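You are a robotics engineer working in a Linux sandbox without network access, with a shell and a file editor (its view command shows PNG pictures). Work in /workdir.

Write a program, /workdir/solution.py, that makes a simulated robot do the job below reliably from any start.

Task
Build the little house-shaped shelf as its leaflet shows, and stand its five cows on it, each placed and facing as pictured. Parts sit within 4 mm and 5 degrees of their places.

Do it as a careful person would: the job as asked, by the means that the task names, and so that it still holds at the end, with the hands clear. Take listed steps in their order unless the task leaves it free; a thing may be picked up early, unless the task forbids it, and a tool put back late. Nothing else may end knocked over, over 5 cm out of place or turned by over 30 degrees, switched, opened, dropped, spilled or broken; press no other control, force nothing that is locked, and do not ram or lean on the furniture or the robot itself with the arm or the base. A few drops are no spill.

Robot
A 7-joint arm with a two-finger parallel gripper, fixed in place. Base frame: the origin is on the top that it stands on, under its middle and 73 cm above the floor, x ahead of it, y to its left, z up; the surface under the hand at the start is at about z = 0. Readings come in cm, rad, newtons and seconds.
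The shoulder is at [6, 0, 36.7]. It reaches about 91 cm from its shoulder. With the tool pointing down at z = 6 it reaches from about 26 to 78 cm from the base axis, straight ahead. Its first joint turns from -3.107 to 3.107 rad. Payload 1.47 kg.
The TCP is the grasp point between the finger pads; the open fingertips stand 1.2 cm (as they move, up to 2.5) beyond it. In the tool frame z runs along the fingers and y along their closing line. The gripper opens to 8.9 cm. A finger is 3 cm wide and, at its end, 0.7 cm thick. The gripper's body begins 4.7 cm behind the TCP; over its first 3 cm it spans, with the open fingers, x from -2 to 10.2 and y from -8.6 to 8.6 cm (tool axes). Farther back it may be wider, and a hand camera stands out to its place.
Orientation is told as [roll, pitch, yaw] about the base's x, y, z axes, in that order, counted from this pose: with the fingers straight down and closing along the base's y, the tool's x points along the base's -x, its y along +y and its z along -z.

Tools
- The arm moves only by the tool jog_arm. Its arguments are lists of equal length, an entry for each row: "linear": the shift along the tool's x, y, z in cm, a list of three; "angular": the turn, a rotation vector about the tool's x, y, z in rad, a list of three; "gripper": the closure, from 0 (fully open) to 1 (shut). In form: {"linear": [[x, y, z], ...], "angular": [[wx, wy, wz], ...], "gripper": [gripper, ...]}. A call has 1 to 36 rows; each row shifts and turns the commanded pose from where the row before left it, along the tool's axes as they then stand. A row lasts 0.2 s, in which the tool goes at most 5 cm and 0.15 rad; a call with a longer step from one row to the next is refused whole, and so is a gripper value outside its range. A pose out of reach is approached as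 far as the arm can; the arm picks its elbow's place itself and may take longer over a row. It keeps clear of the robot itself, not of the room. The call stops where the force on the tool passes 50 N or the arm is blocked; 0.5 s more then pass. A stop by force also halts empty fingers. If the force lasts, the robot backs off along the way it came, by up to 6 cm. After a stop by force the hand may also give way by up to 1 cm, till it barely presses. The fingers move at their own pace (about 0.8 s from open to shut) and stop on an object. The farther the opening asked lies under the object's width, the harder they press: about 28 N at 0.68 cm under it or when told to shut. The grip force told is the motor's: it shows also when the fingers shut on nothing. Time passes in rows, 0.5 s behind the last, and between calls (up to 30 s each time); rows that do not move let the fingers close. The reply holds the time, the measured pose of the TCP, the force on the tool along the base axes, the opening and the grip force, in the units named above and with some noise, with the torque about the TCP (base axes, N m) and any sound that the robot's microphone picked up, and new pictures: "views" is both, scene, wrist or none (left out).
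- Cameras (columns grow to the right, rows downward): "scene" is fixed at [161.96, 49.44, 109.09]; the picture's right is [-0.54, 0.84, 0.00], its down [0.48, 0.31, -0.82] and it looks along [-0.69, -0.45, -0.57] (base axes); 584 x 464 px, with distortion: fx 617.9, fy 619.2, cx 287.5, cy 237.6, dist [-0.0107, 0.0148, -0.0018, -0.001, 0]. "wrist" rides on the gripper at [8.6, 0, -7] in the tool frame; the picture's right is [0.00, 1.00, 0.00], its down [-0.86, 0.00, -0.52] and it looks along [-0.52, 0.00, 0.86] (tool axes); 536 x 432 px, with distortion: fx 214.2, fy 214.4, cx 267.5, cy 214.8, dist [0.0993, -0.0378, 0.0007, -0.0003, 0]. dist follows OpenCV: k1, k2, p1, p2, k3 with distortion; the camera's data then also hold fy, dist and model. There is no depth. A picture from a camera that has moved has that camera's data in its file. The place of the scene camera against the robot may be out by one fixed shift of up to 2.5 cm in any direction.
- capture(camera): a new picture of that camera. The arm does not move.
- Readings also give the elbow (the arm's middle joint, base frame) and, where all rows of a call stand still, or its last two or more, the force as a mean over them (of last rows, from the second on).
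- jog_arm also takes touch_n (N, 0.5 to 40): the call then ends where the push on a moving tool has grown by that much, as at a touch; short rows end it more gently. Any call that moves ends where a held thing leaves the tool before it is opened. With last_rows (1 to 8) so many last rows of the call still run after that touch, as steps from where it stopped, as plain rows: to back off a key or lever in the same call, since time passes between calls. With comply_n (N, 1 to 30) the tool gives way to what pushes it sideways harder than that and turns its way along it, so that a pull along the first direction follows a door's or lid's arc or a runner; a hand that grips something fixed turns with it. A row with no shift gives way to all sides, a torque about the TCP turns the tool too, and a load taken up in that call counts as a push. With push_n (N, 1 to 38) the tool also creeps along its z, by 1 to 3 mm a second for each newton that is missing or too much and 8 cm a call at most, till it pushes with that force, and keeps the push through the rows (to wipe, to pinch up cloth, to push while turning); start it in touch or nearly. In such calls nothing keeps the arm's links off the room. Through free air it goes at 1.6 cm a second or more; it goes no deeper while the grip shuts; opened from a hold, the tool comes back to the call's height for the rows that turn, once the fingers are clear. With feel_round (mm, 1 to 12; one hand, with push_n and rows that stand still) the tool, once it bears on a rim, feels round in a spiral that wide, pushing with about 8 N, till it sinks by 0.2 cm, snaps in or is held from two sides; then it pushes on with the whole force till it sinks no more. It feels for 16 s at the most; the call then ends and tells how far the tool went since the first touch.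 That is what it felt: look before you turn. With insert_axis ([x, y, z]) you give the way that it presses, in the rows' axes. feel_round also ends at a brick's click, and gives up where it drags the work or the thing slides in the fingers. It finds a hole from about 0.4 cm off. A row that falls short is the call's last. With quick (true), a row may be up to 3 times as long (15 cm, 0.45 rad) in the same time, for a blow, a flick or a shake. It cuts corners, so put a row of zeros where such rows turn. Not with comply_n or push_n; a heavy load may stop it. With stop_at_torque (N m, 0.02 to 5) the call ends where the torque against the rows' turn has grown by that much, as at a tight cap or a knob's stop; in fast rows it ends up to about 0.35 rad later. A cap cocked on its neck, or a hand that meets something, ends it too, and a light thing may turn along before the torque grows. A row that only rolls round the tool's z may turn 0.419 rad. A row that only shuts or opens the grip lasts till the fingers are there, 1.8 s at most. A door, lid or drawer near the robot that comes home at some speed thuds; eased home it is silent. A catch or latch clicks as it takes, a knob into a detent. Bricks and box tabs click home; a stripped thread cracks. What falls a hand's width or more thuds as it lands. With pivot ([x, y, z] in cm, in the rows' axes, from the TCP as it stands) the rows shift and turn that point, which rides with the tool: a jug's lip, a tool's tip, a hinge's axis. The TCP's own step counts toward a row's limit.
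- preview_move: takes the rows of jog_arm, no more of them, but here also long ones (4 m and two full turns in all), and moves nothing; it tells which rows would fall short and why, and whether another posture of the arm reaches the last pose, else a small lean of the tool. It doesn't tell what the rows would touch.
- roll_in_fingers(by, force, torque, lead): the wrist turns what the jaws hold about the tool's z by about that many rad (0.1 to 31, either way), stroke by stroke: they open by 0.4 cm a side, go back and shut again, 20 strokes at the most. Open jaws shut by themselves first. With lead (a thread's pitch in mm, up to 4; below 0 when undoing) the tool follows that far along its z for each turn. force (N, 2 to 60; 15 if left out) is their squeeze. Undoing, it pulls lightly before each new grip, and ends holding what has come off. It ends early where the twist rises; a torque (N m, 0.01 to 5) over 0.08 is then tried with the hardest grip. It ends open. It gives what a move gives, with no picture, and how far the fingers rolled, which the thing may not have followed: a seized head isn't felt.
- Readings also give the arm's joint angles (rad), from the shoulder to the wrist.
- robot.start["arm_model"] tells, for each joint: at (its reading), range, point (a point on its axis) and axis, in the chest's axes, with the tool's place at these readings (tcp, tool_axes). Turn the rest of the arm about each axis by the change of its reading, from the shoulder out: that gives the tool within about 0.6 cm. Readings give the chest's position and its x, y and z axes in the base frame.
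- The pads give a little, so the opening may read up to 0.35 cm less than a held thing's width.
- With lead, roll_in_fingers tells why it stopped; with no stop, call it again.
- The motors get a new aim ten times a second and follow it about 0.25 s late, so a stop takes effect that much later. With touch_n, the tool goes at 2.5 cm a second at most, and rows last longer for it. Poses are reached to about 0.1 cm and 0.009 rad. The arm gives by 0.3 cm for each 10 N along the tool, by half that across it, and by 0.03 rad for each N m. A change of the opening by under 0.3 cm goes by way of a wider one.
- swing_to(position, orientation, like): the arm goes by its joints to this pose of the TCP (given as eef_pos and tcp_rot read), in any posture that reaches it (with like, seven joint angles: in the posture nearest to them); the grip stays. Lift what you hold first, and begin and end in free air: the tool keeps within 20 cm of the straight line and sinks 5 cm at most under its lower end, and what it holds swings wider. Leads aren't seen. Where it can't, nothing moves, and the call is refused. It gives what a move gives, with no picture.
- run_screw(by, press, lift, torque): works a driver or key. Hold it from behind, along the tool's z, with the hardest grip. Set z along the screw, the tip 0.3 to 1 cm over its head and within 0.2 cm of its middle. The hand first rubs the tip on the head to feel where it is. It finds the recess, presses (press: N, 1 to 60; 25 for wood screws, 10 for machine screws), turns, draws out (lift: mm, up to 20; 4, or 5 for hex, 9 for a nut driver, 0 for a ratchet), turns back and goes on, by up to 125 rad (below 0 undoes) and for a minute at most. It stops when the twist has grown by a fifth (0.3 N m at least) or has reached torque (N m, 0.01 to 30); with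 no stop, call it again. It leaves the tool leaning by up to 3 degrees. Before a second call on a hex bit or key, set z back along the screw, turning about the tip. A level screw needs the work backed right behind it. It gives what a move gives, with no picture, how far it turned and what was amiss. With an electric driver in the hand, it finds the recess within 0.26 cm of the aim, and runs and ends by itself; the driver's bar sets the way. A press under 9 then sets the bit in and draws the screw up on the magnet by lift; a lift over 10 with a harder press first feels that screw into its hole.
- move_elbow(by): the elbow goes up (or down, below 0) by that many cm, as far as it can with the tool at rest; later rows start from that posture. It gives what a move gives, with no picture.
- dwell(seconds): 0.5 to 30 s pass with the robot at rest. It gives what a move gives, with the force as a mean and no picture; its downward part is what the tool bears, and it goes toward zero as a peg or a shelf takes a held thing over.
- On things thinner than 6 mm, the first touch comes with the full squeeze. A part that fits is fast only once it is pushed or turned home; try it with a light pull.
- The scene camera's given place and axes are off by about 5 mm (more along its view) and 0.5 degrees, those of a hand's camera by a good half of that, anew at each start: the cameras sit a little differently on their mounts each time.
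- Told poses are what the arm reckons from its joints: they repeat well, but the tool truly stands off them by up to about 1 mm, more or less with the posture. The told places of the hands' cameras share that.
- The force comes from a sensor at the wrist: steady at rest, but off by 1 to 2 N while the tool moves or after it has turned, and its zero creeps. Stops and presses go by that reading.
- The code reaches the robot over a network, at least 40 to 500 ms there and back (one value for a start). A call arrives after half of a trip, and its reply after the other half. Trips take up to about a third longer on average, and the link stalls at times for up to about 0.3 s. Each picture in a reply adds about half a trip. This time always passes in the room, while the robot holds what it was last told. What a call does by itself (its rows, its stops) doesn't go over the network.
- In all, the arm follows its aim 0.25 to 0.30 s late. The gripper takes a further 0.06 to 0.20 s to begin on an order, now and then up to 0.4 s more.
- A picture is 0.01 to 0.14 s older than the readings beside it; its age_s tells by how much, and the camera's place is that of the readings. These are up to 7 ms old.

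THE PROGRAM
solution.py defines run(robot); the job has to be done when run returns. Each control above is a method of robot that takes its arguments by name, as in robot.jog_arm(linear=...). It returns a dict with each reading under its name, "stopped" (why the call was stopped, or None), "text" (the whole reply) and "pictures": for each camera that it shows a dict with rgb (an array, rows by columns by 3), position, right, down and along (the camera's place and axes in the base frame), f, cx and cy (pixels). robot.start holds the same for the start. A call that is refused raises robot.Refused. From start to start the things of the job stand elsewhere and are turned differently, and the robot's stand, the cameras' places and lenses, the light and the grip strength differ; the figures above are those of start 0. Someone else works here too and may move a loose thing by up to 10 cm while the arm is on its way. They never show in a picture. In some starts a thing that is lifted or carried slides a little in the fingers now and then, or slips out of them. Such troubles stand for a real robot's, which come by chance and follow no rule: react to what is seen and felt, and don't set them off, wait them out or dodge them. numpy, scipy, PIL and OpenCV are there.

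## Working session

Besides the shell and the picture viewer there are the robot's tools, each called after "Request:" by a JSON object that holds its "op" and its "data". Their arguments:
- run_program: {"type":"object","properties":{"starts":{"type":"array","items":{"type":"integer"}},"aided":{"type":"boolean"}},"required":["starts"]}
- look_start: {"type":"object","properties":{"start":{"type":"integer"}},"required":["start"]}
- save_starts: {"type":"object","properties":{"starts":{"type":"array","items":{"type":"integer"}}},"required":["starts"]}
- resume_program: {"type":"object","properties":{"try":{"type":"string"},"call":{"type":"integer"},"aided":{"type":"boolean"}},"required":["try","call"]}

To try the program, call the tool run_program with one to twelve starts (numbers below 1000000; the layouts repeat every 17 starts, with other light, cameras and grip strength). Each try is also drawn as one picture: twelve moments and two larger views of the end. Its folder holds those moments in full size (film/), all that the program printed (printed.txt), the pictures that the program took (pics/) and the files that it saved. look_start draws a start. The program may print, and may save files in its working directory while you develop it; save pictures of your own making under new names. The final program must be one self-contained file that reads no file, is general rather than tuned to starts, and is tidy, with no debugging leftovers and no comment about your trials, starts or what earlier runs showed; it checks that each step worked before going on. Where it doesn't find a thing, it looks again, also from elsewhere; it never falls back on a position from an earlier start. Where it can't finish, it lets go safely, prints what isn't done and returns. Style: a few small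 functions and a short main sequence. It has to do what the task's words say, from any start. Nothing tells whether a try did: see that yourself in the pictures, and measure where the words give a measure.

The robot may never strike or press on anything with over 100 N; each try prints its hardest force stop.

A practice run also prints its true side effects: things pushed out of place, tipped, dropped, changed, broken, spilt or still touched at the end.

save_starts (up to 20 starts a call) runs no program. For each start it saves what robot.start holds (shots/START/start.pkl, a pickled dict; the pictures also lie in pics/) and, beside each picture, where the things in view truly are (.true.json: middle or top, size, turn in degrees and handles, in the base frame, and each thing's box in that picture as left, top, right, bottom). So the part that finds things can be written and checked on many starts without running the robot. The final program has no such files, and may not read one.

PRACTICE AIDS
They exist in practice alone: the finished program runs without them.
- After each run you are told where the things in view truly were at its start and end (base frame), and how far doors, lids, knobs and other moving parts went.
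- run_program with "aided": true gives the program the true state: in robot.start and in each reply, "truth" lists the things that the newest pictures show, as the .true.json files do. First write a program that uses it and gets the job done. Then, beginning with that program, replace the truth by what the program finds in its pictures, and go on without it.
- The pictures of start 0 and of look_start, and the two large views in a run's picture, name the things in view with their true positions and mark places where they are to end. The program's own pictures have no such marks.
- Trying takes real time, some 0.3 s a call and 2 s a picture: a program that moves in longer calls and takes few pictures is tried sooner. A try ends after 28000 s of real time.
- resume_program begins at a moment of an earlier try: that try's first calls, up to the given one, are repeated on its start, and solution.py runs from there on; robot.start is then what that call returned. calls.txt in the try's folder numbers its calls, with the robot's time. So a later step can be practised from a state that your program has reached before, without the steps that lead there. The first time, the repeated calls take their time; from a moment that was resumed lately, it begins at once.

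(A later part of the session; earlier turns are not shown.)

```bash
cd /workdir && cat src/d_plan.py src/e_skill.py
```

```text
# ---------------------------------------------------------------- planning

PLAY_AT_PICKING, PLAY_AT_RELEASE = 1.2, 0.5
ROOMY, TIGHT = 1.2, 0.4

# Where the hand has too little room, a cow is let go tilted on two hooves. It turns a little as it rights itself.
COW_TILTS = [pose(-0.06, 0.04 - 0.46 * sign, -1.92, -1.8 * sign, roll=13 * sign) @ pose(0, 0.56 * sign, 1.92) for sign in (0, 1, -1)]

Approach = namedtuple("Approach", "grasp risk blockers")
Move = namedtuple("Move", "action part grasp goal")


def gap(some, others):
    """How far apart two sets of points are, seen from above."""
    return cKDTree(some[::5, :2]).query(others[::5, :2], distance_upper_bound=5)[0].min()


def room_in_house(bench, tool, width):
    """How far the opened hand, at this pose in the plinth's frame, stays from what is built so far."""
    house = np.vstack([PLINTH.skin] + [apply(member.home, member.kind.skin) for member in bench.house()])
    return room(tool, width + PLAY_AT_RELEASE, house)


def ways_to_mount(bench, step):
    """For each grasp with which the hand fits into the house as it now stands, the home to take the part to."""
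    ways = [(grasp, home) for grasp, home in product(step.kind.firm, step.homes[0] @ COW_TILTS if step.kind.is_cow else step.homes)
            if room_in_house(bench, home @ grasp.tool, grasp.width) > step.fit.room]
    heights = bench.heights(1, [bench.plinth, *bench.house()])
    for shift in (pose(), pose(*step.fit.lead_in)):
        tools = [bench.plinth.place @ shift @ home @ grasp.tool for grasp, home in ways]
        ways = list(compress(ways, bench.can_reach(tools, 6, heights)))
    return dict(reversed(ways))


def takes(bench, options, places, heights, play=PLAY_AT_PICKING):
    """For each of these grasps and each place of a part, whether the hand gets there with its camera high enough to see."""
    tools = np.reshape([place @ grasp.tool for grasp, place in product(options, places)], (-1, 4, 4))
    good = bench.can_reach(tools, np.repeat([grasp.width + play for grasp in options], len(places)), heights) & (tools[:, 2, 0] > -0.45)
    return good.reshape(len(options), len(places))


def parking_places(bench, part, rests=None):
    """Free places on the battens and on the table where a part can be put down, the best first."""
    things = bench.things([part])
    places = [place @ pose(yaw=yaw) for (kind, place), yaw in product(bench.racks, (0, 180))
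              if kind is part.kind and gap(apply(place, kind.skin), things) > 0.8]
    taken = cKDTree(np.vstack([things] + [apply(place, kind.skin) for kind, place in bench.racks])[::3, :2])
    spots = np.array([spot for spot in bench.bare.data[::7] if 26 < norm(spot) < 74])
    spots = spots[np.argsort(0.05 * norm(spots - part.place[:2, 3], axis=1) - np.minimum(taken.query(spots)[0], 12)
                             + 0.8 * part.kind.is_cow * bench.peril(spots))]
    spots = np.delete(spots, cKDTree(spots).query_pairs(2, output_type="ndarray")[:, 1], axis=0)

    def is_free(place):
        points = apply(place, part.kind.skin[::20])[:, :2]
        return bench.bare.query(points)[0].max() < 1.5 and taken.query(points, distance_upper_bound=3)[0].min() > 2.2

    for rest in rests or part.kind.rests:
        if apply(rest, part.kind.skin)[:, 2].min() < 0.5:
            places += islice(filter(is_free, (pose(*spot, 0, yaw) @ rest for spot, yaw in product(spots[:60], range(0, 360, 30)))), 200)
    return places


def parking_move(bench, part, options, places):
    """A move that takes the part, with one of the grasps, to the first of the places that the hand gets to; or None."""
    for margin in (ROOMY, TIGHT):
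        heights = bench.heights(margin, [part])
        for grasp in options:
            for place in compress(places, takes(bench, [grasp], places, heights, PLAY_AT_RELEASE)[0]):
                return Move(put_aside, part, grasp, place)
    return None


def tipping_move(bench, part, options):
    """A move that sets the part on open table, as near to lying as one of the grasps allows; or None."""
    for share in (0.2, 0.4, 0.6, 1):
        turns = [Rotation.align_vectors([rest[2, :3]], [part.place[2, :3]])[0].as_rotvec() for rest in part.kind.rests]
        tipped = [rest @ screw([0, 0, 0, *share * turn]) for rest, turn in zip(part.kind.rests, turns)]
        rests = [up(-apply(rest, part.kind.skin)[:, 2].min(), rest) for rest in tipped]
        if move := parking_move(bench, part, options, parking_places(bench, part, rests)):
            return move
    return None


def approaches(bench, part, failed):
    """The grasps that only loose parts could hinder, with their risk and the parts in their way; the safest first."""
    loose = [other for other in bench.loose() if other is not part and near(part.place, other.place, 35, 181)]
    maps = {other: height_map(other.points, TIGHT) for other in loose}
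    on_top = [other for other in loose if other.place[2, 3] > part.place[2, 3] and gap(part.points, other.points) < 0.05]
    options, roomy, ways = [grasp for grasp in part.kind.grasps if failed[grasp] < 3], bench.heights(ROOMY, [part]), []
    for grasp in compress(options, takes(bench, options, [part.place], bench.heights(TIGHT, bench.loose()))):
        tool, hand = part.place @ grasp.tool, hand_skin(grasp.width + PLAY_AT_PICKING)
        blockers = [other for other in loose if other in on_top or not above(maps[other], tool, hand)]
        ways.append(Approach(grasp, grasp.doubt + 0.5 * int(failed[grasp]) + 0.4 * (not above(roomy, tool, hand)) + len(blockers), blockers))
    return sorted(ways, key=lambda way: way.risk)


def clear_away(bench, part, hand, failed, depth=2):
    """A move that helps to get a part out of the way of the hand, given as points; or None."""
    hand = hand[hand[:, 2] < part.points[:, 2].max() + 2]
    places = [place for place in parking_places(bench, part) if gap(hand, apply(place, part.kind.probes)) > 4]
    for grasp, _, blockers in approaches(bench, part, failed)[:12]:
        move = parking_move(bench, part, [grasp], places)
        if move and blockers:
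            move = depth and clear_away(bench, blockers[0], np.vstack([hand, hand_at(part, grasp)]), failed, depth - 1)
        if move:
            return move
    return None


def dragging_move(bench, part):
    """A move that draws a lying part, under the shut fingertips, toward open table and into easy reach; or None."""
    heights, tops = bench.heights(TIGHT, [part]), height_map(part.points, 0.45)
    others = cKDTree(bench.things([part])[::3, :2])

    def trouble(shift):
        points = apply(shift @ part.place, part.kind.probes)[:, :2]
        return (np.maximum(0, 3 - others.query(points)[0]) ** 2 + 0.2 * np.maximum(0, abs(norm(points, axis=1) - 50) - 15)).mean()

    shifts = sorted((level_shift(length, yaw) for yaw, length in product(range(0, 360, 20), (4, 8))), key=trouble)
    spots = [(*spot[:2], tops[cells(spot)]) for spot in apply(part.place, box((0, 3, -3, 6, -6), (0, 1.5, -1.5), [0]))]
    leans = [grasp.tool for lean in (0, 30, 50, 40) for grasp in grasps(0, [(-lean / 150, 0.1)], [lean])]
    leans += [grasp.tool for grasp in grasps(0, [(0, 0.4)], [0], (45, 60), pose(yaw=90))]
    for spot in [spot for spot in spots if 0 < spot[2] < 6]:
        tools = np.array([pose(*spot, outward(spot) + 180 + side) @ lean for lean, side in product(leans, (0, 45, -45, 90, -90, 30, -30, 15, -15))])
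        tools = tools[bench.can_reach(tools, 0, heights)]
        for shift in shifts[:6]:
            for tool in tools[bench.can_reach(shift @ tools, 0, heights)]:
                return Move(drag, part, Grasp(inv(part.place) @ tool, 0, 0), shift @ part.place)
    return None


def hand_at(part, grasp):
    return apply(part.place @ grasp.tool, hand_skin(grasp.width))


def correcting_move(bench, step, part, failed, doubt, clearance):
    """A move that takes a part again which is nearly in its place, or partly pushed in; or None."""
    local = inv(bench.plinth.place) @ part.place
    for home in step.homes:
        *across, along = (local - home)[:3, 3] @ step.fit.axes[:3, :3]
        if norm(across) < 1.5 and abs(along) < step.fit.depth + 0.5 and near(home, local, 9, 20):
            options = [grasp for grasp in (part.kind.grasps if part.kind.is_cow else part.kind.firm)
                       if failed[grasp] < 2 and grasp.doubt < doubt
                       and all(room_in_house(bench, place @ grasp.tool, grasp.width) > clearance for place in (local, home))]
            for grasp in compress(options, takes(bench, options, [part.place], bench.heights(1, [part, bench.plinth, *bench.house()]))):
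                return Move(correct, part, grasp, home)
    return None


def plan(bench, step, failed):
    """The next move toward a step, or None if it needs none. What lies loose on the plinth is seen to first."""
    parts = [part for part in bench.loose() if part.kind is step.kind]
    for part in bench.loose():
        if gap(part.points, bench.plinth.points) < 0.2:
            if part in parts:
                for doubt, clearance, tolerance in ((0.3, 0.15, FAIRLY_PLACED), (0.7, 0, BARELY_PLACED)):
                    if (move := correcting_move(bench, step, part, failed, doubt, clearance)) or bench.is_home(part, tolerance):
                        return move
                return fetching_move(bench, step, [part], failed)
            if move := clear_away(bench, part, bench.plinth.points, failed):
                return move
    return fetching_move(bench, step, parts, failed)


def fetching_move(bench, step, parts, failed):
    """A move with which one of the parts goes home, or to where it is easier to take, or one in its way is put aside."""
    ways = ways_to_mount(bench, step)

    @cache
    def handy_places(part, stops):
        """Where to put the part down, so that it gets home with so many stops on the way."""
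        places, heights, onward = parking_places(bench, part), bench.heights(ROOMY, [part]), list(ways)
        if stops > 1:
            onward = takes(bench, part.kind.grasps, handy_places(part, 1)[:30], heights, PLAY_AT_RELEASE).any(axis=1)
            onward = list(compress(part.kind.grasps, onward))
        return list(compress(places, takes(bench, [grasp for grasp in onward if failed[grasp] < 2], places, heights).any(axis=0)))

    options = [(risk + 0.9 * stops + 1e-4 * step.kind.grasps.index(grasp), part, grasp, blockers, stops)
               for part in parts for grasp, risk, blockers in approaches(bench, part, failed) for stops in ((0,) if grasp in ways else (1, 2))]
    for _, part, grasp, blockers, stops in sorted(options, key=lambda option: option[0]):
        move = parking_move(bench, part, [grasp], handy_places(part, stops)) if stops else Move(mount, part, grasp, ways[grasp])
        if move and blockers:
            move = clear_away(bench, blockers[0], hand_at(part, grasp), failed)
        if move:
            return move
    for part in parts if ways else ():
        free = [way.grasp for way in approaches(bench, part, failed) if not way.blockers]
        if move := tipping_move(bench, part, free[:10]) or dragging_move(bench, part):
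            return move
        part.astray = True
    raise Setback(f"the hand cannot get at the {step.kind.name}")

# ---------------------------------------------------------------- handling

def approach(bench, part, grasp, opening):
    """Goes to just over the part and makes sure that it is still there. Returns the shift from the grasp up to there."""
    planned, tool = part.place, part.place @ grasp.tool
    under = part.points[norm(part.points[:, :2] - tool[:2, 3], axis=1) < 6]
    hover = way_out(tool, under[:, 2].max() + 1.5 - hand_at(part, grasp)[:, 2].min())
    bench.travel(hover @ tool, opening)
    view = bench.view()
    bench.notice_changes(view)
    part.astray = not bench.find(part, [view], planned[:3, 3], 12) or not near(planned, part.place, 1, 10)
    if part.astray:
        raise Mishap(f"the {part.kind.name} is not where it was")
    return hover


def grip(bench, part, grasp, hover):
    """Comes in from the side of the shift hover and shuts the fingers on the part."""
    arm, tool = bench.arm, part.place @ grasp.tool
    arm.go(hover @ tool)
    part.astray, bench.escape = True, hover
    if arm.line(tool, 0.4, touch_n=6) and not near(arm.tool, tool, 0.3, 2):
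        raise Setback(f"the fingers met something beside the {part.kind.name}")
    arm.open(0)
    if abs(arm.opening - grasp.width) > 0.5 + grasp.doubt:
        raise Setback(f"the {part.kind.name} is not properly between the fingers")
    if not part.kind.is_cow:
        part.place = bench.check(part, [bench.view()]).place
    bench.held, bench.grasp, bench.in_hand, arm.held_width = part, grasp, inv(arm.tool) @ part.place, arm.opening


def draw_out(bench):
    """Draws the held part from under the robot's plate, or a cow from where it would roll away for good if it fell."""
    arm, part, heights = bench.arm, bench.held, bench.heights(ROOMY)
    body = np.vstack([hand_skin(arm.opening), apply(bench.in_hand, part.kind.skin)])
    tools = np.array([level_shift(length, yaw) @ arm.aim for length, yaw in product(range(15), range(0, 360, 30))])
    clear = np.array([above(heights, tool, body) for tool in tools]) & arm.solve(tools, arm.joints)[1]
    if gap(part.points, bench.fixtures) < 1:
        arm.go(tools[clear.argmax()], 0.5)
    elif part.kind.is_cow:
        all_the_way = (clear & bench.can_reach(tools, arm.opening, heights)).reshape(15, -1).cumprod(axis=0).ravel()
        costs = bench.peril(tools[:, :2, 3]) + 0.4 * norm((tools - arm.aim)[:, :2, 3], axis=1)
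        arm.go(tools[np.where(all_the_way, costs, np.inf).argmin()])


def pick(bench, part, grasp):
    grip(bench, part, grasp, approach(bench, part, grasp, grasp.width + PLAY_AT_PICKING))
    bench.arm.go(up(3, bench.arm.aim), 0.6)
    draw_out(bench)


def refit_hold(bench, view, sideways):
    """Two fits of the held part: nearly as it last sat, and as it may have slid between the pads."""
    kind, place, pads = bench.held.kind, bench.arm.tool @ bench.in_hand, bench.arm.tool @ pose(z=1.4)
    sights = bench.sights([view], bench.held)

    def fit(slip, give, pivot, spans):
        return refine(kind, pads @ slip @ inv(pads) @ place, sights, (give, sideways, give, sideways / 8, pivot, sideways / 8), pads, spans)

    still = fit(pose(), 0.1 if kind is SIDE else 0.01, 0.03 if kind in (SIDE, SLAT) else 0.0005, (3, 2, 2))
    slid = fit(pose(), 0.1, 0.03, (6, 4, 2, 2))
    for x, z in ((0, 0), (0.6, 0.6), (-0.6, 0.6)):
        if slid.quality < 0.82:
            slid = best([slid] + [fit(pose(x, 0, z, pitch=pitch), 0.3, 0.1, (6, 4, 2, 2)) for pitch in range(-25, 26, 5)])
    return still, slid


def usable_at_house(bench, tools, opening):
    """Those poses of the tool that the empty hand gets to without touching the house."""
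    return [tool for tool in compress(tools, bench.can_reach(tools, opening, bench.heights(1, bench.house())))
            if all(room(tool, opening, member.points) > 0.2 for member in bench.house())]


def straighten(bench, slat):
    """Nearly shuts the fingers around the tip of a leaning slat, so that it stands up again."""
    tools = [bench.plinth.place @ pose(*slat.home[:2, 3], 17.3 + fingertip(1), turn) @ DOWN for turn in (0, 180)]
    for tool in usable_at_house(bench, tools, 3.2)[:1]:
        bench.travel(up(2, tool), 3.2)
        bench.arm.line(tool, 0.3, touch_n=5)
        for width in (2.4, 1.6, 0.9, 1.6, 3.2):
            bench.arm.open(width)
        bench.arm.go(up(3, tool))


def push_back(bench, shelf):
    """Pushes the shelf home with the back of a fingertip, after it has been shoved forward."""
    backward = shelf.place[:3, 1]
    tools = [shelf.place @ pose(y=-3.2, roll=roll) @ pose(0, -1.2, fingertip(1), turn) @ DOWN for roll, turn in product((50, 35, 20, 5), (0, 180))]
    for tool in usable_at_house(bench, tools, 1)[:1]:
        bench.travel(pose(*-1.5 * backward) @ tool, 1)
        bench.arm.line(pose(*0.28 * backward) @ tool, 0.1, touch_n=4)
        bench.arm.go(pose(*-3 * backward) @ tool, 0.5)


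def let_go(bench, away):
    """Opens the fingers a little and takes them off the part by the given shift."""
    arm, part = bench.arm, bench.held
    part.place, bench.held = arm.tool @ bench.in_hand, None
    arm.open(max(bench.grasp.width, arm.held_width or 0) + PLAY_AT_RELEASE)
    arm.go(away @ arm.aim, 0.5)


def park(bench, place):
    """Puts the held part down."""
    arm, part, tool = bench.arm, bench.held, place @ bench.grasp.tool
    if not near(arm.aim, up(3, tool), 1, 5):
        bench.travel(up(4, tool))
    arm.line(tool, 0.25, touch_n=5)
    let_go(bench, way_out(tool, 5))
    part.place = place
    part.astray = not bench.find(part, [bench.view()], place[:3, 3], 8) or not near(place, part.place, 1.5, 20)


def way_off(bench, fit):
    """The shift that takes the opened fingers off a mounted part."""
    return pose(*bench.plinth.place[:3, :3] @ SLOT.lead_in) if fit is SLOT else pose(z=4.5)


class Fitting:
    """Takes the held part to its home on the plinth."""

    def __init__(self, bench, step, home):
        self.bench, self.arm, self.part, self.grasp = bench, bench.arm, bench.held, bench.grasp
        self.fit, self.home, self.rest = step.fit, home, step.homes[0] if step.kind.is_cow else home
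        lead = apply(inv(self.fit.axes) @ home, self.part.kind.skin)[:, 2]
        self.tip = np.r_[self.part.kind.skin[lead < lead.min() + 0.05].mean(axis=0), 1]

    @property
    def axes(self):
        """The fit's axes, at the place where the part's tip is to end."""
        return self.bench.plinth.place @ pose(*(self.home @ self.tip)[:3]) @ self.fit.axes

    @property
    def position(self):
        """Where the part's tip is in those axes."""
        return (inv(self.axes) @ self.arm.tool @ self.bench.in_hand @ self.tip)[:3]

    def shift(self, way):
        return pose(*self.axes[:3, :3] @ way)

    def tool_for(self, position):
        return self.shift(position) @ self.bench.plinth.place @ self.home @ inv(self.bench.in_hand)

    def look(self):
        """Follows the house. Tells whether that worked, and the part still sits in the fingers as it did."""
        bench, view = self.bench, self.bench.view()
        if not self.part.kind.is_cow:
            still, slid = refit_hold(bench, view, 0.015)
            if slid.quality > still.quality + 0.15:
                return False
            bench.in_hand = inv(self.arm.tool) @ still.place
        return bench.follow_plinth([view])

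    def measure(self):
        """Measures how a board sits in the fingers. This is done in front of the house, where it stands out from the table."""
        bench = self.bench
        stations = [pose(*bench.plinth.place[:3, :3] @ (x, y, 0)) @ self.tool_for((0, 0, self.fit.depth + 2))
                    for y, x in product((-10, -6, 0), (0, 5, -5))]
        bench.travel_over(stations[self.arm.solve(stations)[1].argmax()])
        view = bench.view()
        still, slid = refit_hold(bench, view, 0.08)
        match = slid if slid.quality > still.quality + 0.08 else still
        if match.quality < SURE / 2:
            raise Setback(f"the {self.part.kind.name} has shifted too far in the fingers")
        bench.in_hand = inv(self.arm.tool) @ match.place
        bench.follow_plinth([view])
        if room_in_house(bench, self.home @ inv(bench.in_hand), self.grasp.width) < self.fit.room - 0.25:
            raise Mishap(f"as the {self.part.kind.name} now sits in the fingers, the hand does not fit into the house")

    def carry(self):
        """Takes the part to just before its opening."""
        bench, is_cow = self.bench, self.part.kind.is_cow
        for last in (False, False, True):
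            if not is_cow:
                self.measure()
            bench.travel_over(self.tool_for(self.fit.lead_in))
            steady = self.look()
            if bench.plinth.astray:
                raise Mishap("the plinth is not where it was")
            if steady or last:
                goal = self.tool_for(self.fit.lead_in)
                self.arm.go(up(max(0, self.arm.aim[2, 3] - goal[2, 3]), goal))
                self.arm.go(goal)
                bench.escape = self.shift((0, 0, self.fit.depth + 1))
                self.arm.go(self.tool_for((0, 0, self.fit.depth + 1)), touch_n=10)
                if is_cow or self.look() or last:
                    return

    def steer(self, position):
        """Brings the tip to a position, making up for what the arm falls short."""
        self.arm.go(self.tool_for(position), 0.3)
        for _ in range(3):
            if norm((position - self.position)[:2]) > 0.025:
                self.arm.go(self.shift(0.6 * (position - self.position)) @ self.arm.aim)

    def push(self, height, pace, force=4):
        """Goes straight in, down to that height or a touch."""
        self.arm.line(self.shift((0, 0, min(0, height - self.position[2]))) @ self.arm.aim, pace, touch_n=force)

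    def is_caught(self):
        return self.position[2] < self.fit.caught + (0.18 if self.fit is GROOVES else 0.35)

    def slip(self, way):
        """Notes that the part sits otherwise in the fingers, by a shift in the fit's axes."""
        self.bench.in_hand = inv(self.arm.tool) @ self.shift(way) @ self.arm.tool @ self.bench.in_hand

    def bear_down(self):
        """Presses the shelf on the floor of its grooves, which holds the side boards upright."""
        self.arm.line(up(-0.3, self.arm.aim), 0.03, touch_n=4)
        self.arm.go(up(-0.08, self.arm.aim))

    def enter(self):
        """Pushes the part some way in. Tells whether it went without meeting a rim, turning or taking the house along.

        A touch on the rim tells how far a slat's foot is from the camera, which a picture tells badly.
        """
        bench, house = self.bench, self.bench.plinth.place
        self.push(self.fit.caught, 0.06)
        if self.fit is SLOT and not self.is_caught():
            miss, ray = self.fit.depth - self.position[2], self.position - apply(inv(self.axes) @ self.arm.tool, [HAND_CAMERA])[0]
            self.slip(ray / ray[2] * (miss - np.clip(miss, -0.1, 0.04)))
        entered = self.is_caught() and (self.part.kind in (SIDE, SLAT) or self.look() and near(house, bench.plinth.place, 0.28, 1.5))
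        if self.fit is not GROOVES or not entered:
            return entered
        self.bear_down()
        self.push(self.fit.caught - 1, 0.1, 10)
        return bench.follow_plinth([bench.view()]) and near(house, bench.plinth.place, 0.4, 2)

    def withdraw(self):
        """Draws the part clear of the house, and tells whether it still sits in the fingers as it did."""
        for _ in range(3):
            self.arm.go(self.shift((0, 0, 1.55 * self.fit.depth - self.position[2])) @ self.arm.aim, 0.3)
            steady = self.look()
            if self.position[2] > self.fit.depth + 0.4:
                return steady
        let_go(self.bench, pose(z=4))
        raise Setback(f"the {self.part.kind.name} is stuck")

    def engage(self):
        """Tries spot after spot till the part goes in. Dragging it over the rim would take the plinth along."""
        for n in range(self.fit.tries):
            spot = self.fit.aim + pose(yaw=137.5 * n)[:2, 0] * self.fit.stride * max(0, n - 1) ** 0.5
            self.steer(np.r_[spot, self.fit.depth + (0.25 if n else 0.4)])
            if self.enter():
                return
            if not self.withdraw():
                self.carry()
        raise Setback(f"the {self.part.kind.name} does not go in")

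    def slide(self):
        """Slides the shelf half in. Then one finger of the loosened grip pushes it home, so that it cannot bind."""
        self.push(2.2, 0.1, 10)
        self.arm.open(self.grasp.width + PLAY_AT_RELEASE)
        self.slip((0, 0, PLAY_AT_RELEASE / 2))
        self.bench.follow_plinth([self.bench.view()])
        self.push(0, 0.1)

    def verify(self, tolerance):
        """Measures where the part has come to rest. If it is off, the next move sets it right."""
        bench, part = self.bench, self.part
        views = bench.look_at_house(self.home[:3, 3], 14, (160, 0), (200, -30))
        bench.follow_plinth(views)
        left = (inv(self.axes) @ part.place @ self.tip)[2] if self.fit is GROOVES else 0
        part.place = self.shift((0, 0, left)) @ bench.plinth.place @ self.rest
        match = bench.inspect(part, views)
        if match.quality < SURE * 0.6 and match.in_view > 0.15:
            raise Mishap(f"the {part.kind.name} did not stay where it was put")
        part.place, part.astray = match.place, False
        bench.is_home(part, tolerance)

    def finish(self, tolerance):
        """Takes the part the rest of the way, lets go and looks at how it sits."""
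        if self.fit is STANDING:
            self.steer((0, 0, min(0.45, self.position[2])))
        elif not self.is_caught():
            self.engage()
        if self.fit is GROOVES:
            self.slide()
        else:
            self.push(-0.1, 0.1)
        self.bench.escape = way_off(self.bench, self.fit)
        let_go(self.bench, self.bench.escape)
        self.verify(tolerance)


def mount(bench, step, move):
    pick(bench, move.part, move.grasp)
    fitting = Fitting(bench, step, move.goal)
    fitting.carry()
    fitting.finish(WELL_PLACED)


def correct(bench, step, move):
    """Takes a part again that is nearly in its place, and sets it right, allowing for how it last drifted out of that grasp."""
    hover = way_off(bench, step.fit)
    bench.travel(hover @ move.part.place @ move.grasp.tool, move.grasp.width + 1.5 * PLAY_AT_RELEASE)
    grip(bench, move.part, move.grasp, hover)
    fitting = Fitting(bench, step, move.goal @ inv(move.part.drifts.get(move.grasp, pose())))
    if step.fit is GROOVES:
        fitting.bear_down()
    else:
        bench.arm.go(up(0.3, bench.arm.aim))
        fitting.steer((0, 0, fitting.position[2]))
    fitting.finish(FAIRLY_PLACED)
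    aim = bench.plinth.place @ fitting.home
    if step.kind.is_cow and near(aim, move.part.place, 0.7, 13):
        move.part.drifts[move.grasp] = screw(np.r_[offset(aim, move.part.place)] * (0.8, 0.8, 0, 0, 0, 0.9))


def put_aside(bench, _, move):
    pick(bench, move.part, move.grasp)
    park(bench, move.goal)


def drag(bench, _, move):
    """Presses the shut fingertips lightly on a part and draws it along the table."""
    arm, part, hover = bench.arm, move.part, approach(bench, move.part, move.grasp, 6)
    arm.open(0)
    part.astray, bench.escape = True, hover
    if not arm.line(up(-2.2, part.place @ move.grasp.tool), 0.1, touch_n=4):
        raise Setback(f"the fingers missed the {part.kind.name}")
    arm.go(up(-0.15, arm.aim))
    arm.line(pose(*(move.goal - part.place)[:2, 3]) @ arm.aim, 0.2, touch_n=12)
    arm.go(hover @ arm.aim, 0.5)


# ---------------------------------------------------------------- the job

def free_hand(bench):
    """After a setback: puts down what the fingers still hold, or else opens them, and backs off."""
    arm, part = bench.arm, bench.held
    holding = part is not None and arm.opening > 0.3
    arm.open(0 if holding else arm.opening + PLAY_AT_RELEASE * (arm.closure == 1))
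    arm.line(bench.escape @ arm.aim, 0.4)
    bench.escape = pose()
    if holding and arm.opening > 0.3:
        arm.held_width = arm.opening
        move = not near(arm.tool @ bench.in_hand, part.place, 4, 5) and (
            parking_move(bench, part, [bench.grasp], parking_places(bench, part)) or tipping_move(bench, part, [bench.grasp]))
        park(bench, move.goal if move else part.place)
    elif part:
        part.place, bench.held = pose(*(arm.tool @ bench.in_hand)[:2, 3]) @ part.kind.rests[0], None


def build(bench):
    """Works on the first step that is not done, till a last look finds them all done or one of them resists."""
    failed, shaken, attempts = Counter(), False, []
    while attempts.count(len(bench.undone())) < 16:
        move = None
        attempts.append(len(bench.undone()))
        try:
            if shaken:
                free_hand(bench)
            if shaken or len(bench.undone()) < 6 or any(part.astray for part in bench.parts):
                for part in bench.take_stock():
                    (straighten if part.kind is SLAT else push_back)(bench, part)
            if not bench.undone():
                return
            shaken, move = False, plan(bench, bench.undone()[0], failed)
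            if move:
                move.action(bench, bench.undone()[0], move)
                for grasp in move.part.kind.grasps:
                    failed[grasp] = min(failed[grasp], 1.5)
        except (Setback, ValueError, bench.arm.robot.Refused) as trouble:
            print("Setback:", trouble)
            shaken = True
            if move:
                failed[move.grasp] += 0.4 if isinstance(trouble, Mishap) else 1


def leave_safely(bench):
    """Ends with an empty hand, clear of the parts. What cannot be put aside is lowered till it rests."""
    arm = bench.arm
    with suppress(Setback, arm.robot.Refused):
        free_hand(bench)
    if bench.held:
        arm.held_width = None
        arm.line(up(-arm.aim[2, 3], arm.aim), 0.3, touch_n=5)
        arm.open(arm.opening + PLAY_AT_PICKING)
        arm.line(up(8, arm.aim), 0.5)
    with suppress(Setback, arm.robot.Refused):
        bench.look_from([arm.aim @ pose(z=-12), up(12, arm.aim), up(OVERHEAD - arm.first[2, 3], arm.first)])


def run(robot):
    bench = Bench(robot)
    try:
        survey(bench)
        build(bench)
    except Exception as trouble:
        print("Giving up:", trouble)
    leave_safely(bench)
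    for step in bench.undone():
        print(f"Not done: the {step.kind.name} is not in its place.")
```

```bash
cd /workdir && cat src/d_bench.py
```

```text
# ---------------------------------------------------------------- the work table

CELL = 0.2
OVERHEAD = 41
SURE = 0.45
WELL_PLACED, FAIRLY_PLACED, BARELY_PLACED = (0.27, 3.7), (0.29, 4.1), (0.37, 4.7)
SLAT_FOOT, SLAT_TIP = pose(-8), pose(8)


class Part:
    """A thing on the table. Once it is mounted, home is its pose on the plinth."""

    def __init__(self, kind):
        self.kind, self.place, self.home, self.astray, self.drifts = kind, None, None, False, {}

    @property
    def points(self):
        return apply(self.place, self.kind.skin)


def cells(points):
    return tuple(np.moveaxis(np.clip(np.int32(points[..., :2] / CELL + 600), 0, 1199), -1, 0))


def height_map(points, margin):
    """How high some points stand over each cell of the table, widened by the margin and raised by a bit less."""
    heights = np.zeros((1200, 1200), np.float32)
    np.maximum.at(heights, cells(points), np.float32(points[:, 2] + margin - 0.45))
    return cv2.dilate(heights, cv2.getStructuringElement(cv2.MORPH_ELLIPSE, (2 * round(margin / CELL) + 1,) * 2))


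def above(heights, place, body):
    """Whether all points of a body at that place stay above the height map."""
    return all((points[:, 2] > heights[cells(points)]).all() for points in (apply(place, body[::stride]) for stride in (37, 1)))


def way_out(tool, height):
    """The shift that raises the tool by that height without moving it across its pads."""
    way = (0, 0, 1) - tool[2, 1] * tool[:3, 1]
    return pose(*way * height / max(way[2], 0.3))


def outward(point):
    """The direction, in degrees, from the shoulder to a point."""
    return np.degrees(np.arctan2(point[1], point[0] - 6))


class Bench:
    """Keeps track of where the parts are, and moves the hand among them."""

    def __init__(self, robot):
        self.arm, self.mount = Arm(robot), np.zeros(6)
        self.parts = [Part(kind) for kind in (PLINTH, LEAFLET, ROOF, SIDE, SIDE, TOP, SHELF, SLAT, SLAT, SLAT,
                                              YELLOW, PINK, BROWN, WHITE, BLACK)]
        self.plinth, self.leaflet = self.parts[:2]
        self.fixtures, self.racks, self.battens, self.bare = skin(ROBOT_PLATE + ROBOT_POLE, 0.4), [], 0, None
        self.held, self.grasp, self.in_hand, self.escape = None, None, None, pose()

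    def others(self, *left_out):
        return [part for part in self.parts if part.place is not None and part not in (self.held, *left_out)]

    def house(self):
        return [part for part in self.parts if part.home is not None]

    def loose(self):
        return [part for part in self.others(self.plinth, self.leaflet) if part.home is None]

    def undone(self):
        return [step for step in STEPS if not any(part.home is step.homes[0] for part in self.parts)]

    def move(self, part, place):
        """Notes a part's new place. Boards that look alike from both faces count as face up."""
        part.place = place @ OVER if part.kind in (SLAT, SHELF, TOP) and place[2, 2] < 0 else place
        for member in self.house() if part is self.plinth else ():
            member.place = place @ member.home

    def is_home(self, part, tolerance):
        """Counts the part as mounted if it is that close to where a step wants it. A slat is judged by its foot."""
        spot = SLAT_FOOT if part.kind is SLAT else pose()
        for step in self.undone():
            if step.kind is part.kind and any(near(self.plinth.place @ home @ spot, part.place @ spot, *tolerance) for home in step.homes):
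                part.place, part.home, part.astray = self.plinth.place @ step.homes[0], step.homes[0], False
        return part.home is not None

    def things(self, left_out):
        """Points all over the fixtures and the parts."""
        return np.vstack([self.fixtures] + [part.points for part in self.others(*left_out)])

    def heights(self, margin, left_out=()):
        return np.maximum(self.battens, height_map(self.things(left_out), margin))

    def beyond(self, spots):
        """How far some spots lie outside the rim of the known table."""
        rim = ConvexHull(np.vstack([self.bare.data, self.leaflet.points[:, :2]])).equations
        return (spots @ rim[:, :2].T + rim[:, 2]).max(axis=-1)

    def peril(self, spots):
        """How near some spots are to that rim or to the end of the arm's reach, where what drops may be lost."""
        return np.maximum(self.beyond(spots) + 13, norm(spots, axis=1) - 68).clip(0)

    def is_credible(self, match):
        """At that rim and past it only a good match counts, as gleams on the floor can look like a part."""
        return self.bare is None or match.quality > 0.6 or self.beyond(match.place[:2, 3]) < -3

    def can_reach(self, tools, openings, heights):
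        """Which poses of the tool are clear of everything and in reach, also from a little above."""
        tools, openings = np.array(tools), np.broadcast_to(openings, len(tools))
        good = np.array([tool[2, 2] < 0.2 and above(heights, tool, hand) and above(heights, way_out(tool, 4) @ tool, hand[::3])
                         for tool, hand in zip(tools, map(hand_skin, openings))], bool)
        if good.any():
            postures, reached = self.arm.solve(tools[good])
            clear = [above(heights, wrist, FOREARM) for wrist in self.arm.wrists(postures)]
            good[good] = reached & clear & self.arm.solve(up(4, tools[good]), postures)[1]
        return good

    def free_way(self, goal, hand):
        """Two postures, over the tool and over the goal, that are no higher than the things in between demand.

        If possible there is room for a held part to pivot in the fingers.
        """
        arm, lifts = self.arm, np.array([pose(z=z) for z in range(40)])
        rise, fall = arm.solve(lifts @ arm.aim, arm.joints)[0], arm.solve(lifts @ goal, arm.solve([goal])[0][0])[0]
        rise[0] = arm.joints
        for margin, pivots in ((2.2, (0, 20, -20)), (0.6, [0])):
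            heights = np.maximum(self.heights(margin), 20 if self.plinth.astray else 1.5)
            body = np.vstack([hand] + [apply(pose(pitch=pivot) @ self.in_hand, self.held.kind.skin[::9]) for pivot in pivots if self.held])
            for level in range(0, 56, 2):
                i, j = np.int32(np.clip([level - arm.aim[2, 3], level - goal[2, 3]], 0, 39))
                postures = np.linspace(rise[i], fall[j], 60)
                if all(above(heights, tool, body) and above(heights, wrist, FOREARM)
                       for tool, wrist in zip(arm.forward(postures)[0], arm.wrists(postures))):
                    return postures[[0, -1]]
        raise Setback("there is no free way for the hand")

    def travel_over(self, goal, opening=None):
        """Goes up and across to above the goal. Where the arm takes another posture as it rises, the way is planned anew."""
        arm, self.escape = self.arm, pose()
        hand = np.vstack([hand_skin(arm.opening), hand_skin(opening or arm.opening)])[::3]
        for _ in range(3):
            postures = self.free_way(goal, hand)
            start = arm.forward(postures)[0][0]
            if not near(arm.aim, start, 0.5, 2) and arm.line(start, 0.7):
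                raise Setback(arm.reply["stopped"])
            if abs(arm.joints - postures[0]).max() < 0.8:
                break
        if opening:
            arm.open(opening)
        arm.swing(*postures)

    def travel(self, goal, opening=None):
        self.travel_over(goal, opening)
        self.arm.go(goal)

    def view(self):
        arm = self.arm
        arm.rows([arm.aim], views="wrist")
        view = View(arm.reply["pictures"]["wrist"], self.mount)
        view.robot = view.silhouette(hand_solids(arm.opening)[:8], arm.tool, 4) | view.silhouette(ROBOT_PLATE, pose(), 6)
        view.robot[355:] = True
        return view

    def look_from(self, tools):
        """A picture from the first of these poses of the tool that the hand gets to."""
        for tool in compress(tools, self.can_reach(tools, self.arm.opening, self.heights(2.8))):
            with suppress(Setback):
                self.travel(tool)
                return self.view()
        raise Setback("there is no place to look from")

    def look_at(self, point, distance, bearing, leans):
        """A picture of a point from about that far. The hand leans toward the bearing, and the camera is on its other side."""
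        return self.look_from([pose(*point, bearing + turn, lean) @ pose(z=distance + back) @ DOWN
                               for back, turn, lean in product((0, 6, 14, 25), (0, 25, -25, 60, -60, 120, -120), leans)])

    def look_at_house(self, point, distance, *slants):
        """Pictures of a point in the house. A slant tells how far the hand is turned from the front, and how far it leans that way."""
        front = np.degrees(np.arctan2(*-self.plinth.place[1::-1, 1]))
        return [self.look_at(apply(self.plinth.place, [point])[0], distance, front + side, (lean, lean - 10, lean + 10)) for side, lean in slants]

    def overview(self, middle):
        """Pictures of the whole table around a point, from high above."""
        return [self.look_from([pose(6, yaw=outward(middle) + turn) @ pose(reach, 0, OVERHEAD, 180, 26) @ DOWN for reach in (42, 36)])
                for turn in (-50, -20, 10, 40)]

    def sights(self, views, *parts):
        """Pairs each view with how far it sees past the other parts. It sees nothing where they look alike."""
        result = []
        for view in views:
            limit = np.float32(~view.robot) * FAR
            for other in set(self.parts) - set(parts):
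                if other.place is not None:
                    depths = view.depths(other.kind, self.arm.tool @ self.in_hand if other is self.held else other.place)
                    alike = other.kind.colours == parts[0].kind.colours or other.kind.is_cow and parts[0].kind.is_cow
                    limit = np.minimum(limit, depths * (depths == FAR) if alike else depths)
            result.append((view, limit))
        return result

    def quarry(self, part, views):
        """A part's shape and the sights to fit it to. The plinth and the green boards on it are seen as one."""
        frame = [member for member in self.house() if part is self.plinth and member.kind.colours == PLINTH.colours]
        solids = PLINTH.solids + [apply(member.home, solid) for member in frame for solid in member.kind.solids]
        kind = Kind("house", PLINTH.colours, solids, PLINTH.rests, cuts=PLINTH.cuts[min(len(frame), 2):]) if frame else part.kind
        return kind, self.sights(views, part, *frame)

    def is_borne(self, part, place):
        """Whether at that place the part would touch the table, a batten or another part."""
        points = apply(place, part.kind.skin[::3])
        return points[:, 2].min() < 1.6 or any(cKDTree(other.points[::3]).query(points, distance_upper_bound=1)[0].min() < 0.7
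                                               for other in self.others(part, self.leaflet))

    def locate(self, part, views, middle, radius, fallen):
        """Where the views show a part, or None. A fallen part may lie on other things."""
        kind, sights = self.quarry(part, views)
        known = [part.place] * (part.place is not None)
        unmoved = best((self.inspect if kind is SHELF and place[2, 3] > 8 else self.check)(part, views) for place in known)
        if unmoved.quality >= 0.9 and unmoved.in_view > 0.2:
            return unmoved.place
        match = best(search(kind, sights, middle, radius, fallen))
        seen = [match.place] * (match.place is not None)
        if fallen:
            others = [refine(kind, guess, sights, FREE) for guess in (*free_guesses(kind, sights, middle, radius), *known, *seen)]
            other = best(other for other in others if self.is_borne(part, other.place))
            match = other if merit(other) > merit(match) + 0.08 else match
        found = match.quality > SURE and self.is_credible(match) and (kind is not TOP or match.cuts >= (0 if known else 0.1))
        if known and not fallen:
            shifted = [pose(*(place - part.place)[:2, 3]) @ part.place for place in seen if near(place, part.place, 2, 181)]
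            unturned = best([unmoved] + [refine(kind, guess, sights) for guess in known + shifted])
            if merit(unturned) > min(merit(match) - 0.05, SURE if kind.is_cow else 0.7) or not found:
                match, found = unturned, unturned.quality > SURE * (0.25 if kind.is_cow else 0.6)
        return match.place if found and match.in_view > 0.3 else None

    def find(self, part, views, middle, radius, fallen=False):
        """Searches the views for a part, notes its place and tells whether it is there."""
        place = self.locate(part, views, middle, radius, fallen)
        if place is not None:
            self.move(part, place)
            part.astray = False
        return place is not None

    def check(self, part, views):
        """Fits a part that should lie close to its noted place."""
        kind, sights = self.quarry(part, views)
        return best(refine(kind, part.place, sights, UNMOVED, spans=spans) for spans in ((3, 2, 2), (6, 4, 2, 2)))

    def inspect(self, part, views):
        """Fits a part that should sit in the house. A slat may lean in its slot."""
        sights = self.sights(views, part)
        if part.kind is not SLAT:
            return refine(part.kind, part.place, sights, SEATED)
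        foot = part.place @ SLAT_FOOT
        return best(refine(SLAT, foot @ pose(pitch=lean) @ SLAT_TIP, sights, (0.2, 0.05, 0.02, 0.005, 0.05, 0.02), foot) for lean in (0, 2, -2))

    def follow_plinth(self, views):
        """The house slides easily, so each picture of it updates its place. Tells whether that worked."""
        plinth, (kind, sights) = self.plinth, self.quarry(self.plinth, views)
        match = refine(kind, plinth.place, sights, (0.1, 0.1, 0.001, 0.001, 0.001, 0.01), spans=(4, 2, 2))
        if match.quality < 0.85 and match.in_view > 0.15:
            other = best(refine(kind, plinth.place @ pose(x, y), sights) for x, y in product((-0.7, 0, 0.7), (-0.7, 0, 0.7, 1.4)))
            match = other if other.quality > max(0.7, match.quality + 0.12) and other.in_view > 0.15 else match
        if match.quality > SURE:
            self.move(plinth, match.place)
        followed = match.quality > SURE or match.in_view < 0.15
        plinth.astray = not followed and match.quality < 0.6 * SURE
        return followed

    def notice_changes(self, view):
        """Follows the loose parts near the hand that the view shows to have moved."""
        for part in self.loose():
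            if near(part.place, self.arm.tool, 25, 181):
                match = self.check(part, [view])
                if match.quality < SURE / 2 and match.in_view > 0.5:
                    self.find(part, [view], part.place[:3, 3], 12)

    def seek(self, part, middle, views=()):
        """Looks for a part from three sides of a point, and moves on to what looks most like it till it is found."""
        tried, seen, centre = [], list(views), middle if part is self.plinth else self.plinth.place[:3, 3]
        while middle is not None and len(tried) < 5:
            tried.append(middle)
            with suppress(Setback):
                close = [self.look_at(middle, 16, outward(middle) + side, (-8, 5, 20, 35)) for side in (70, 180, -70)]
                if self.find(part, [*close, *views], middle, 10, part is not self.plinth):
                    return
                seen += close
            seen += self.overview((centre + tried[0]) / 2) if len(tried) == 2 else []
            hints = filter(self.is_credible, search(*self.quarry(part, seen), tried[0], 15 + 20 * min(len(tried), 3), True))
            hint = best(match for match in hints if norm(match.place[:3, 3] - tried, axis=1).min() > 5 and norm(match.place[:3, 3]) < 95).place
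            middle = None if hint is None else hint[:3, 3]
        raise Setback(f"the {part.kind.name} is nowhere to be seen")

    def seek_strays(self, views):
        for part in self.loose():
            if part.astray:
                self.seek(part, part.place[:3, 3], views)
                self.is_home(part, WELL_PLACED)

    def take_stock(self):
        """Checks the house from the front, and finds the parts that have gone astray. Returns the mounted parts that need a nudge."""
        views, askew = self.look_at_house((0, 0, 9), 18, (160, -35), (200, -25)), []
        if not self.follow_plinth(views) and not self.find(self.plinth, views, self.plinth.place[:3, 3], 20):
            self.seek(self.plinth, self.plinth.place[:3, 3], views)
        self.seek_strays(views)
        laden = any(part.kind is BROWN for part in self.house())
        for part in self.house():
            match = self.inspect(part, views)
            if part.kind is SHELF and match.quality > SURE and offset(part.place, match.place)[0][1] < (-0.33 if laden else -0.2):
                askew.append(part)
            elif match.in_view > 0.4 and not (match.quality > SURE / 2 and near(match.place, part.place, 0.6, 10)):
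                part.home, part.astray = None, True
            elif part.kind is SLAT and match.in_view > 0.3 and not near(match.place @ SLAT_TIP, part.place @ SLAT_TIP, 0.45, 5):
                askew.append(part)
        self.seek_strays(views)
        return askew[::-1]


def kit_middle(robot):
    """Where the fixed camera shows the green parts."""
    scene = View(robot.start["pictures"]["scene"], np.zeros(6))
    ground = np.array(box(range(-85, 86), range(-85, 86), [1]))
    green = ground[(sample(scene.coloured(PLINTH.colours), scene.project(ground)) > 0.9) & (norm(ground, axis=1) < 85)]
    return np.median(green, axis=0) if len(green) > 50 else np.array(robot.start["eef_pos"])


def bare_table(bench, views):
    """Points of the table, between the robot and the kit's outermost parts, where no foreign thing lies."""
    frame = bench.leaflet.place
    kit = apply(inv(frame), np.vstack([part.points for part in bench.loose()]))
    front = min(kit[:, 0].min(), inv(frame)[0, 3])
    points = apply(frame, box(np.arange(front, kit[:, 0].max()), np.arange(kit[:, 1].min(), kit[:, 1].max()), [0]))
    foreign = Kind("foreign thing", {"roof": 1, "blue": 1, "black": 1, "green": 1}, [], [])
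    return points[colour_share(foreign, points, bench.sights(views, Part(foreign))) < 0.5, :2]


def find_leaflet(bench, views, middle):
    """Finds the white sheet with green print, and with it the wall behind. A second look shows it whole."""
    leaflet, sights = bench.leaflet, bench.sights(views, bench.leaflet)

    def is_printed(match):
        green, seen = sum(view.tally(PLINTH, apply(match.place, LEAFLET.skin[::20]), limit).sum(axis=1) for view, limit in sights)
        return green > 0.004 * seen

    matches = search(LEAFLET, sights, middle, 50)
    leaflet.place = best(list(filter(is_printed, matches)) or matches).place
    if leaflet.place is None:
        raise Setback("the leaflet is nowhere to be seen")
    with suppress(Setback):
        sights += bench.sights([bench.look_from([leaflet.place @ pose(-distance, side, OVERHEAD, 180, 40) @ DOWN
                                                 for side, distance in product((0, 10, -10), (27, 35, 20))])], leaflet)
    leaflet.place = best(refine(LEAFLET, leaflet.place @ pose(y=side), sights, spans=(12, 8, 4, 2)) for side in range(-16, 17, 4)).place
    bench.fixtures = np.vstack([bench.fixtures, apply(leaflet.place, skin(WALL, 0.5))])


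def survey(bench):
    """Finds the plinth, calibrates the hand camera on it, and finds everything else."""
    arm, plinth, middle = bench.arm, bench.plinth, kit_middle(bench.arm.robot)
    arm.line(up(OVERHEAD - arm.aim[2, 3], arm.aim), 3)
    views = bench.overview(middle)
    find_leaflet(bench, views, middle)
    sights = bench.sights(views, plinth)
    if (guess := best(search(PLINTH, sights, middle, 50))).quality > SURE / 3:
        refine(PLINTH, guess.place, sights, calibrate=True)
    if not bench.find(plinth, views, middle, 50):
        bench.seek(plinth, middle)
    for side, distance, lean in ((80, 18, 35), (160, 14, 0), (230, 14, 30), (310, 18, 5)):
        views.append(bench.look_at(plinth.place[:3, 3], distance, outward(middle) + side, (lean, 15)))
    sights = bench.sights(views, plinth)
    plinth.place = refine(PLINTH, plinth.place, sights, calibrate=True).place
    plinth.place = best(refine(PLINTH, plinth.place @ pose(yaw=yaw), sights) for yaw in (0, 180)).place
    for part in bench.parts[2:]:
        if not bench.find(part, views, plinth.place[:3, 3], 60):
            bench.seek(part, plinth.place[:3, 3])
    bench.racks = [(part.kind, part.place) for part in bench.parts if part.kind in (SIDE, SLAT)]
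    battens = np.vstack([apply(place, BATTENS) for kind, place in bench.racks if kind is SIDE])
    bench.battens = height_map(battens - (0, 0, 0.7), 0.4)
    bench.bare = cKDTree(bare_table(bench, views[:4]))
```

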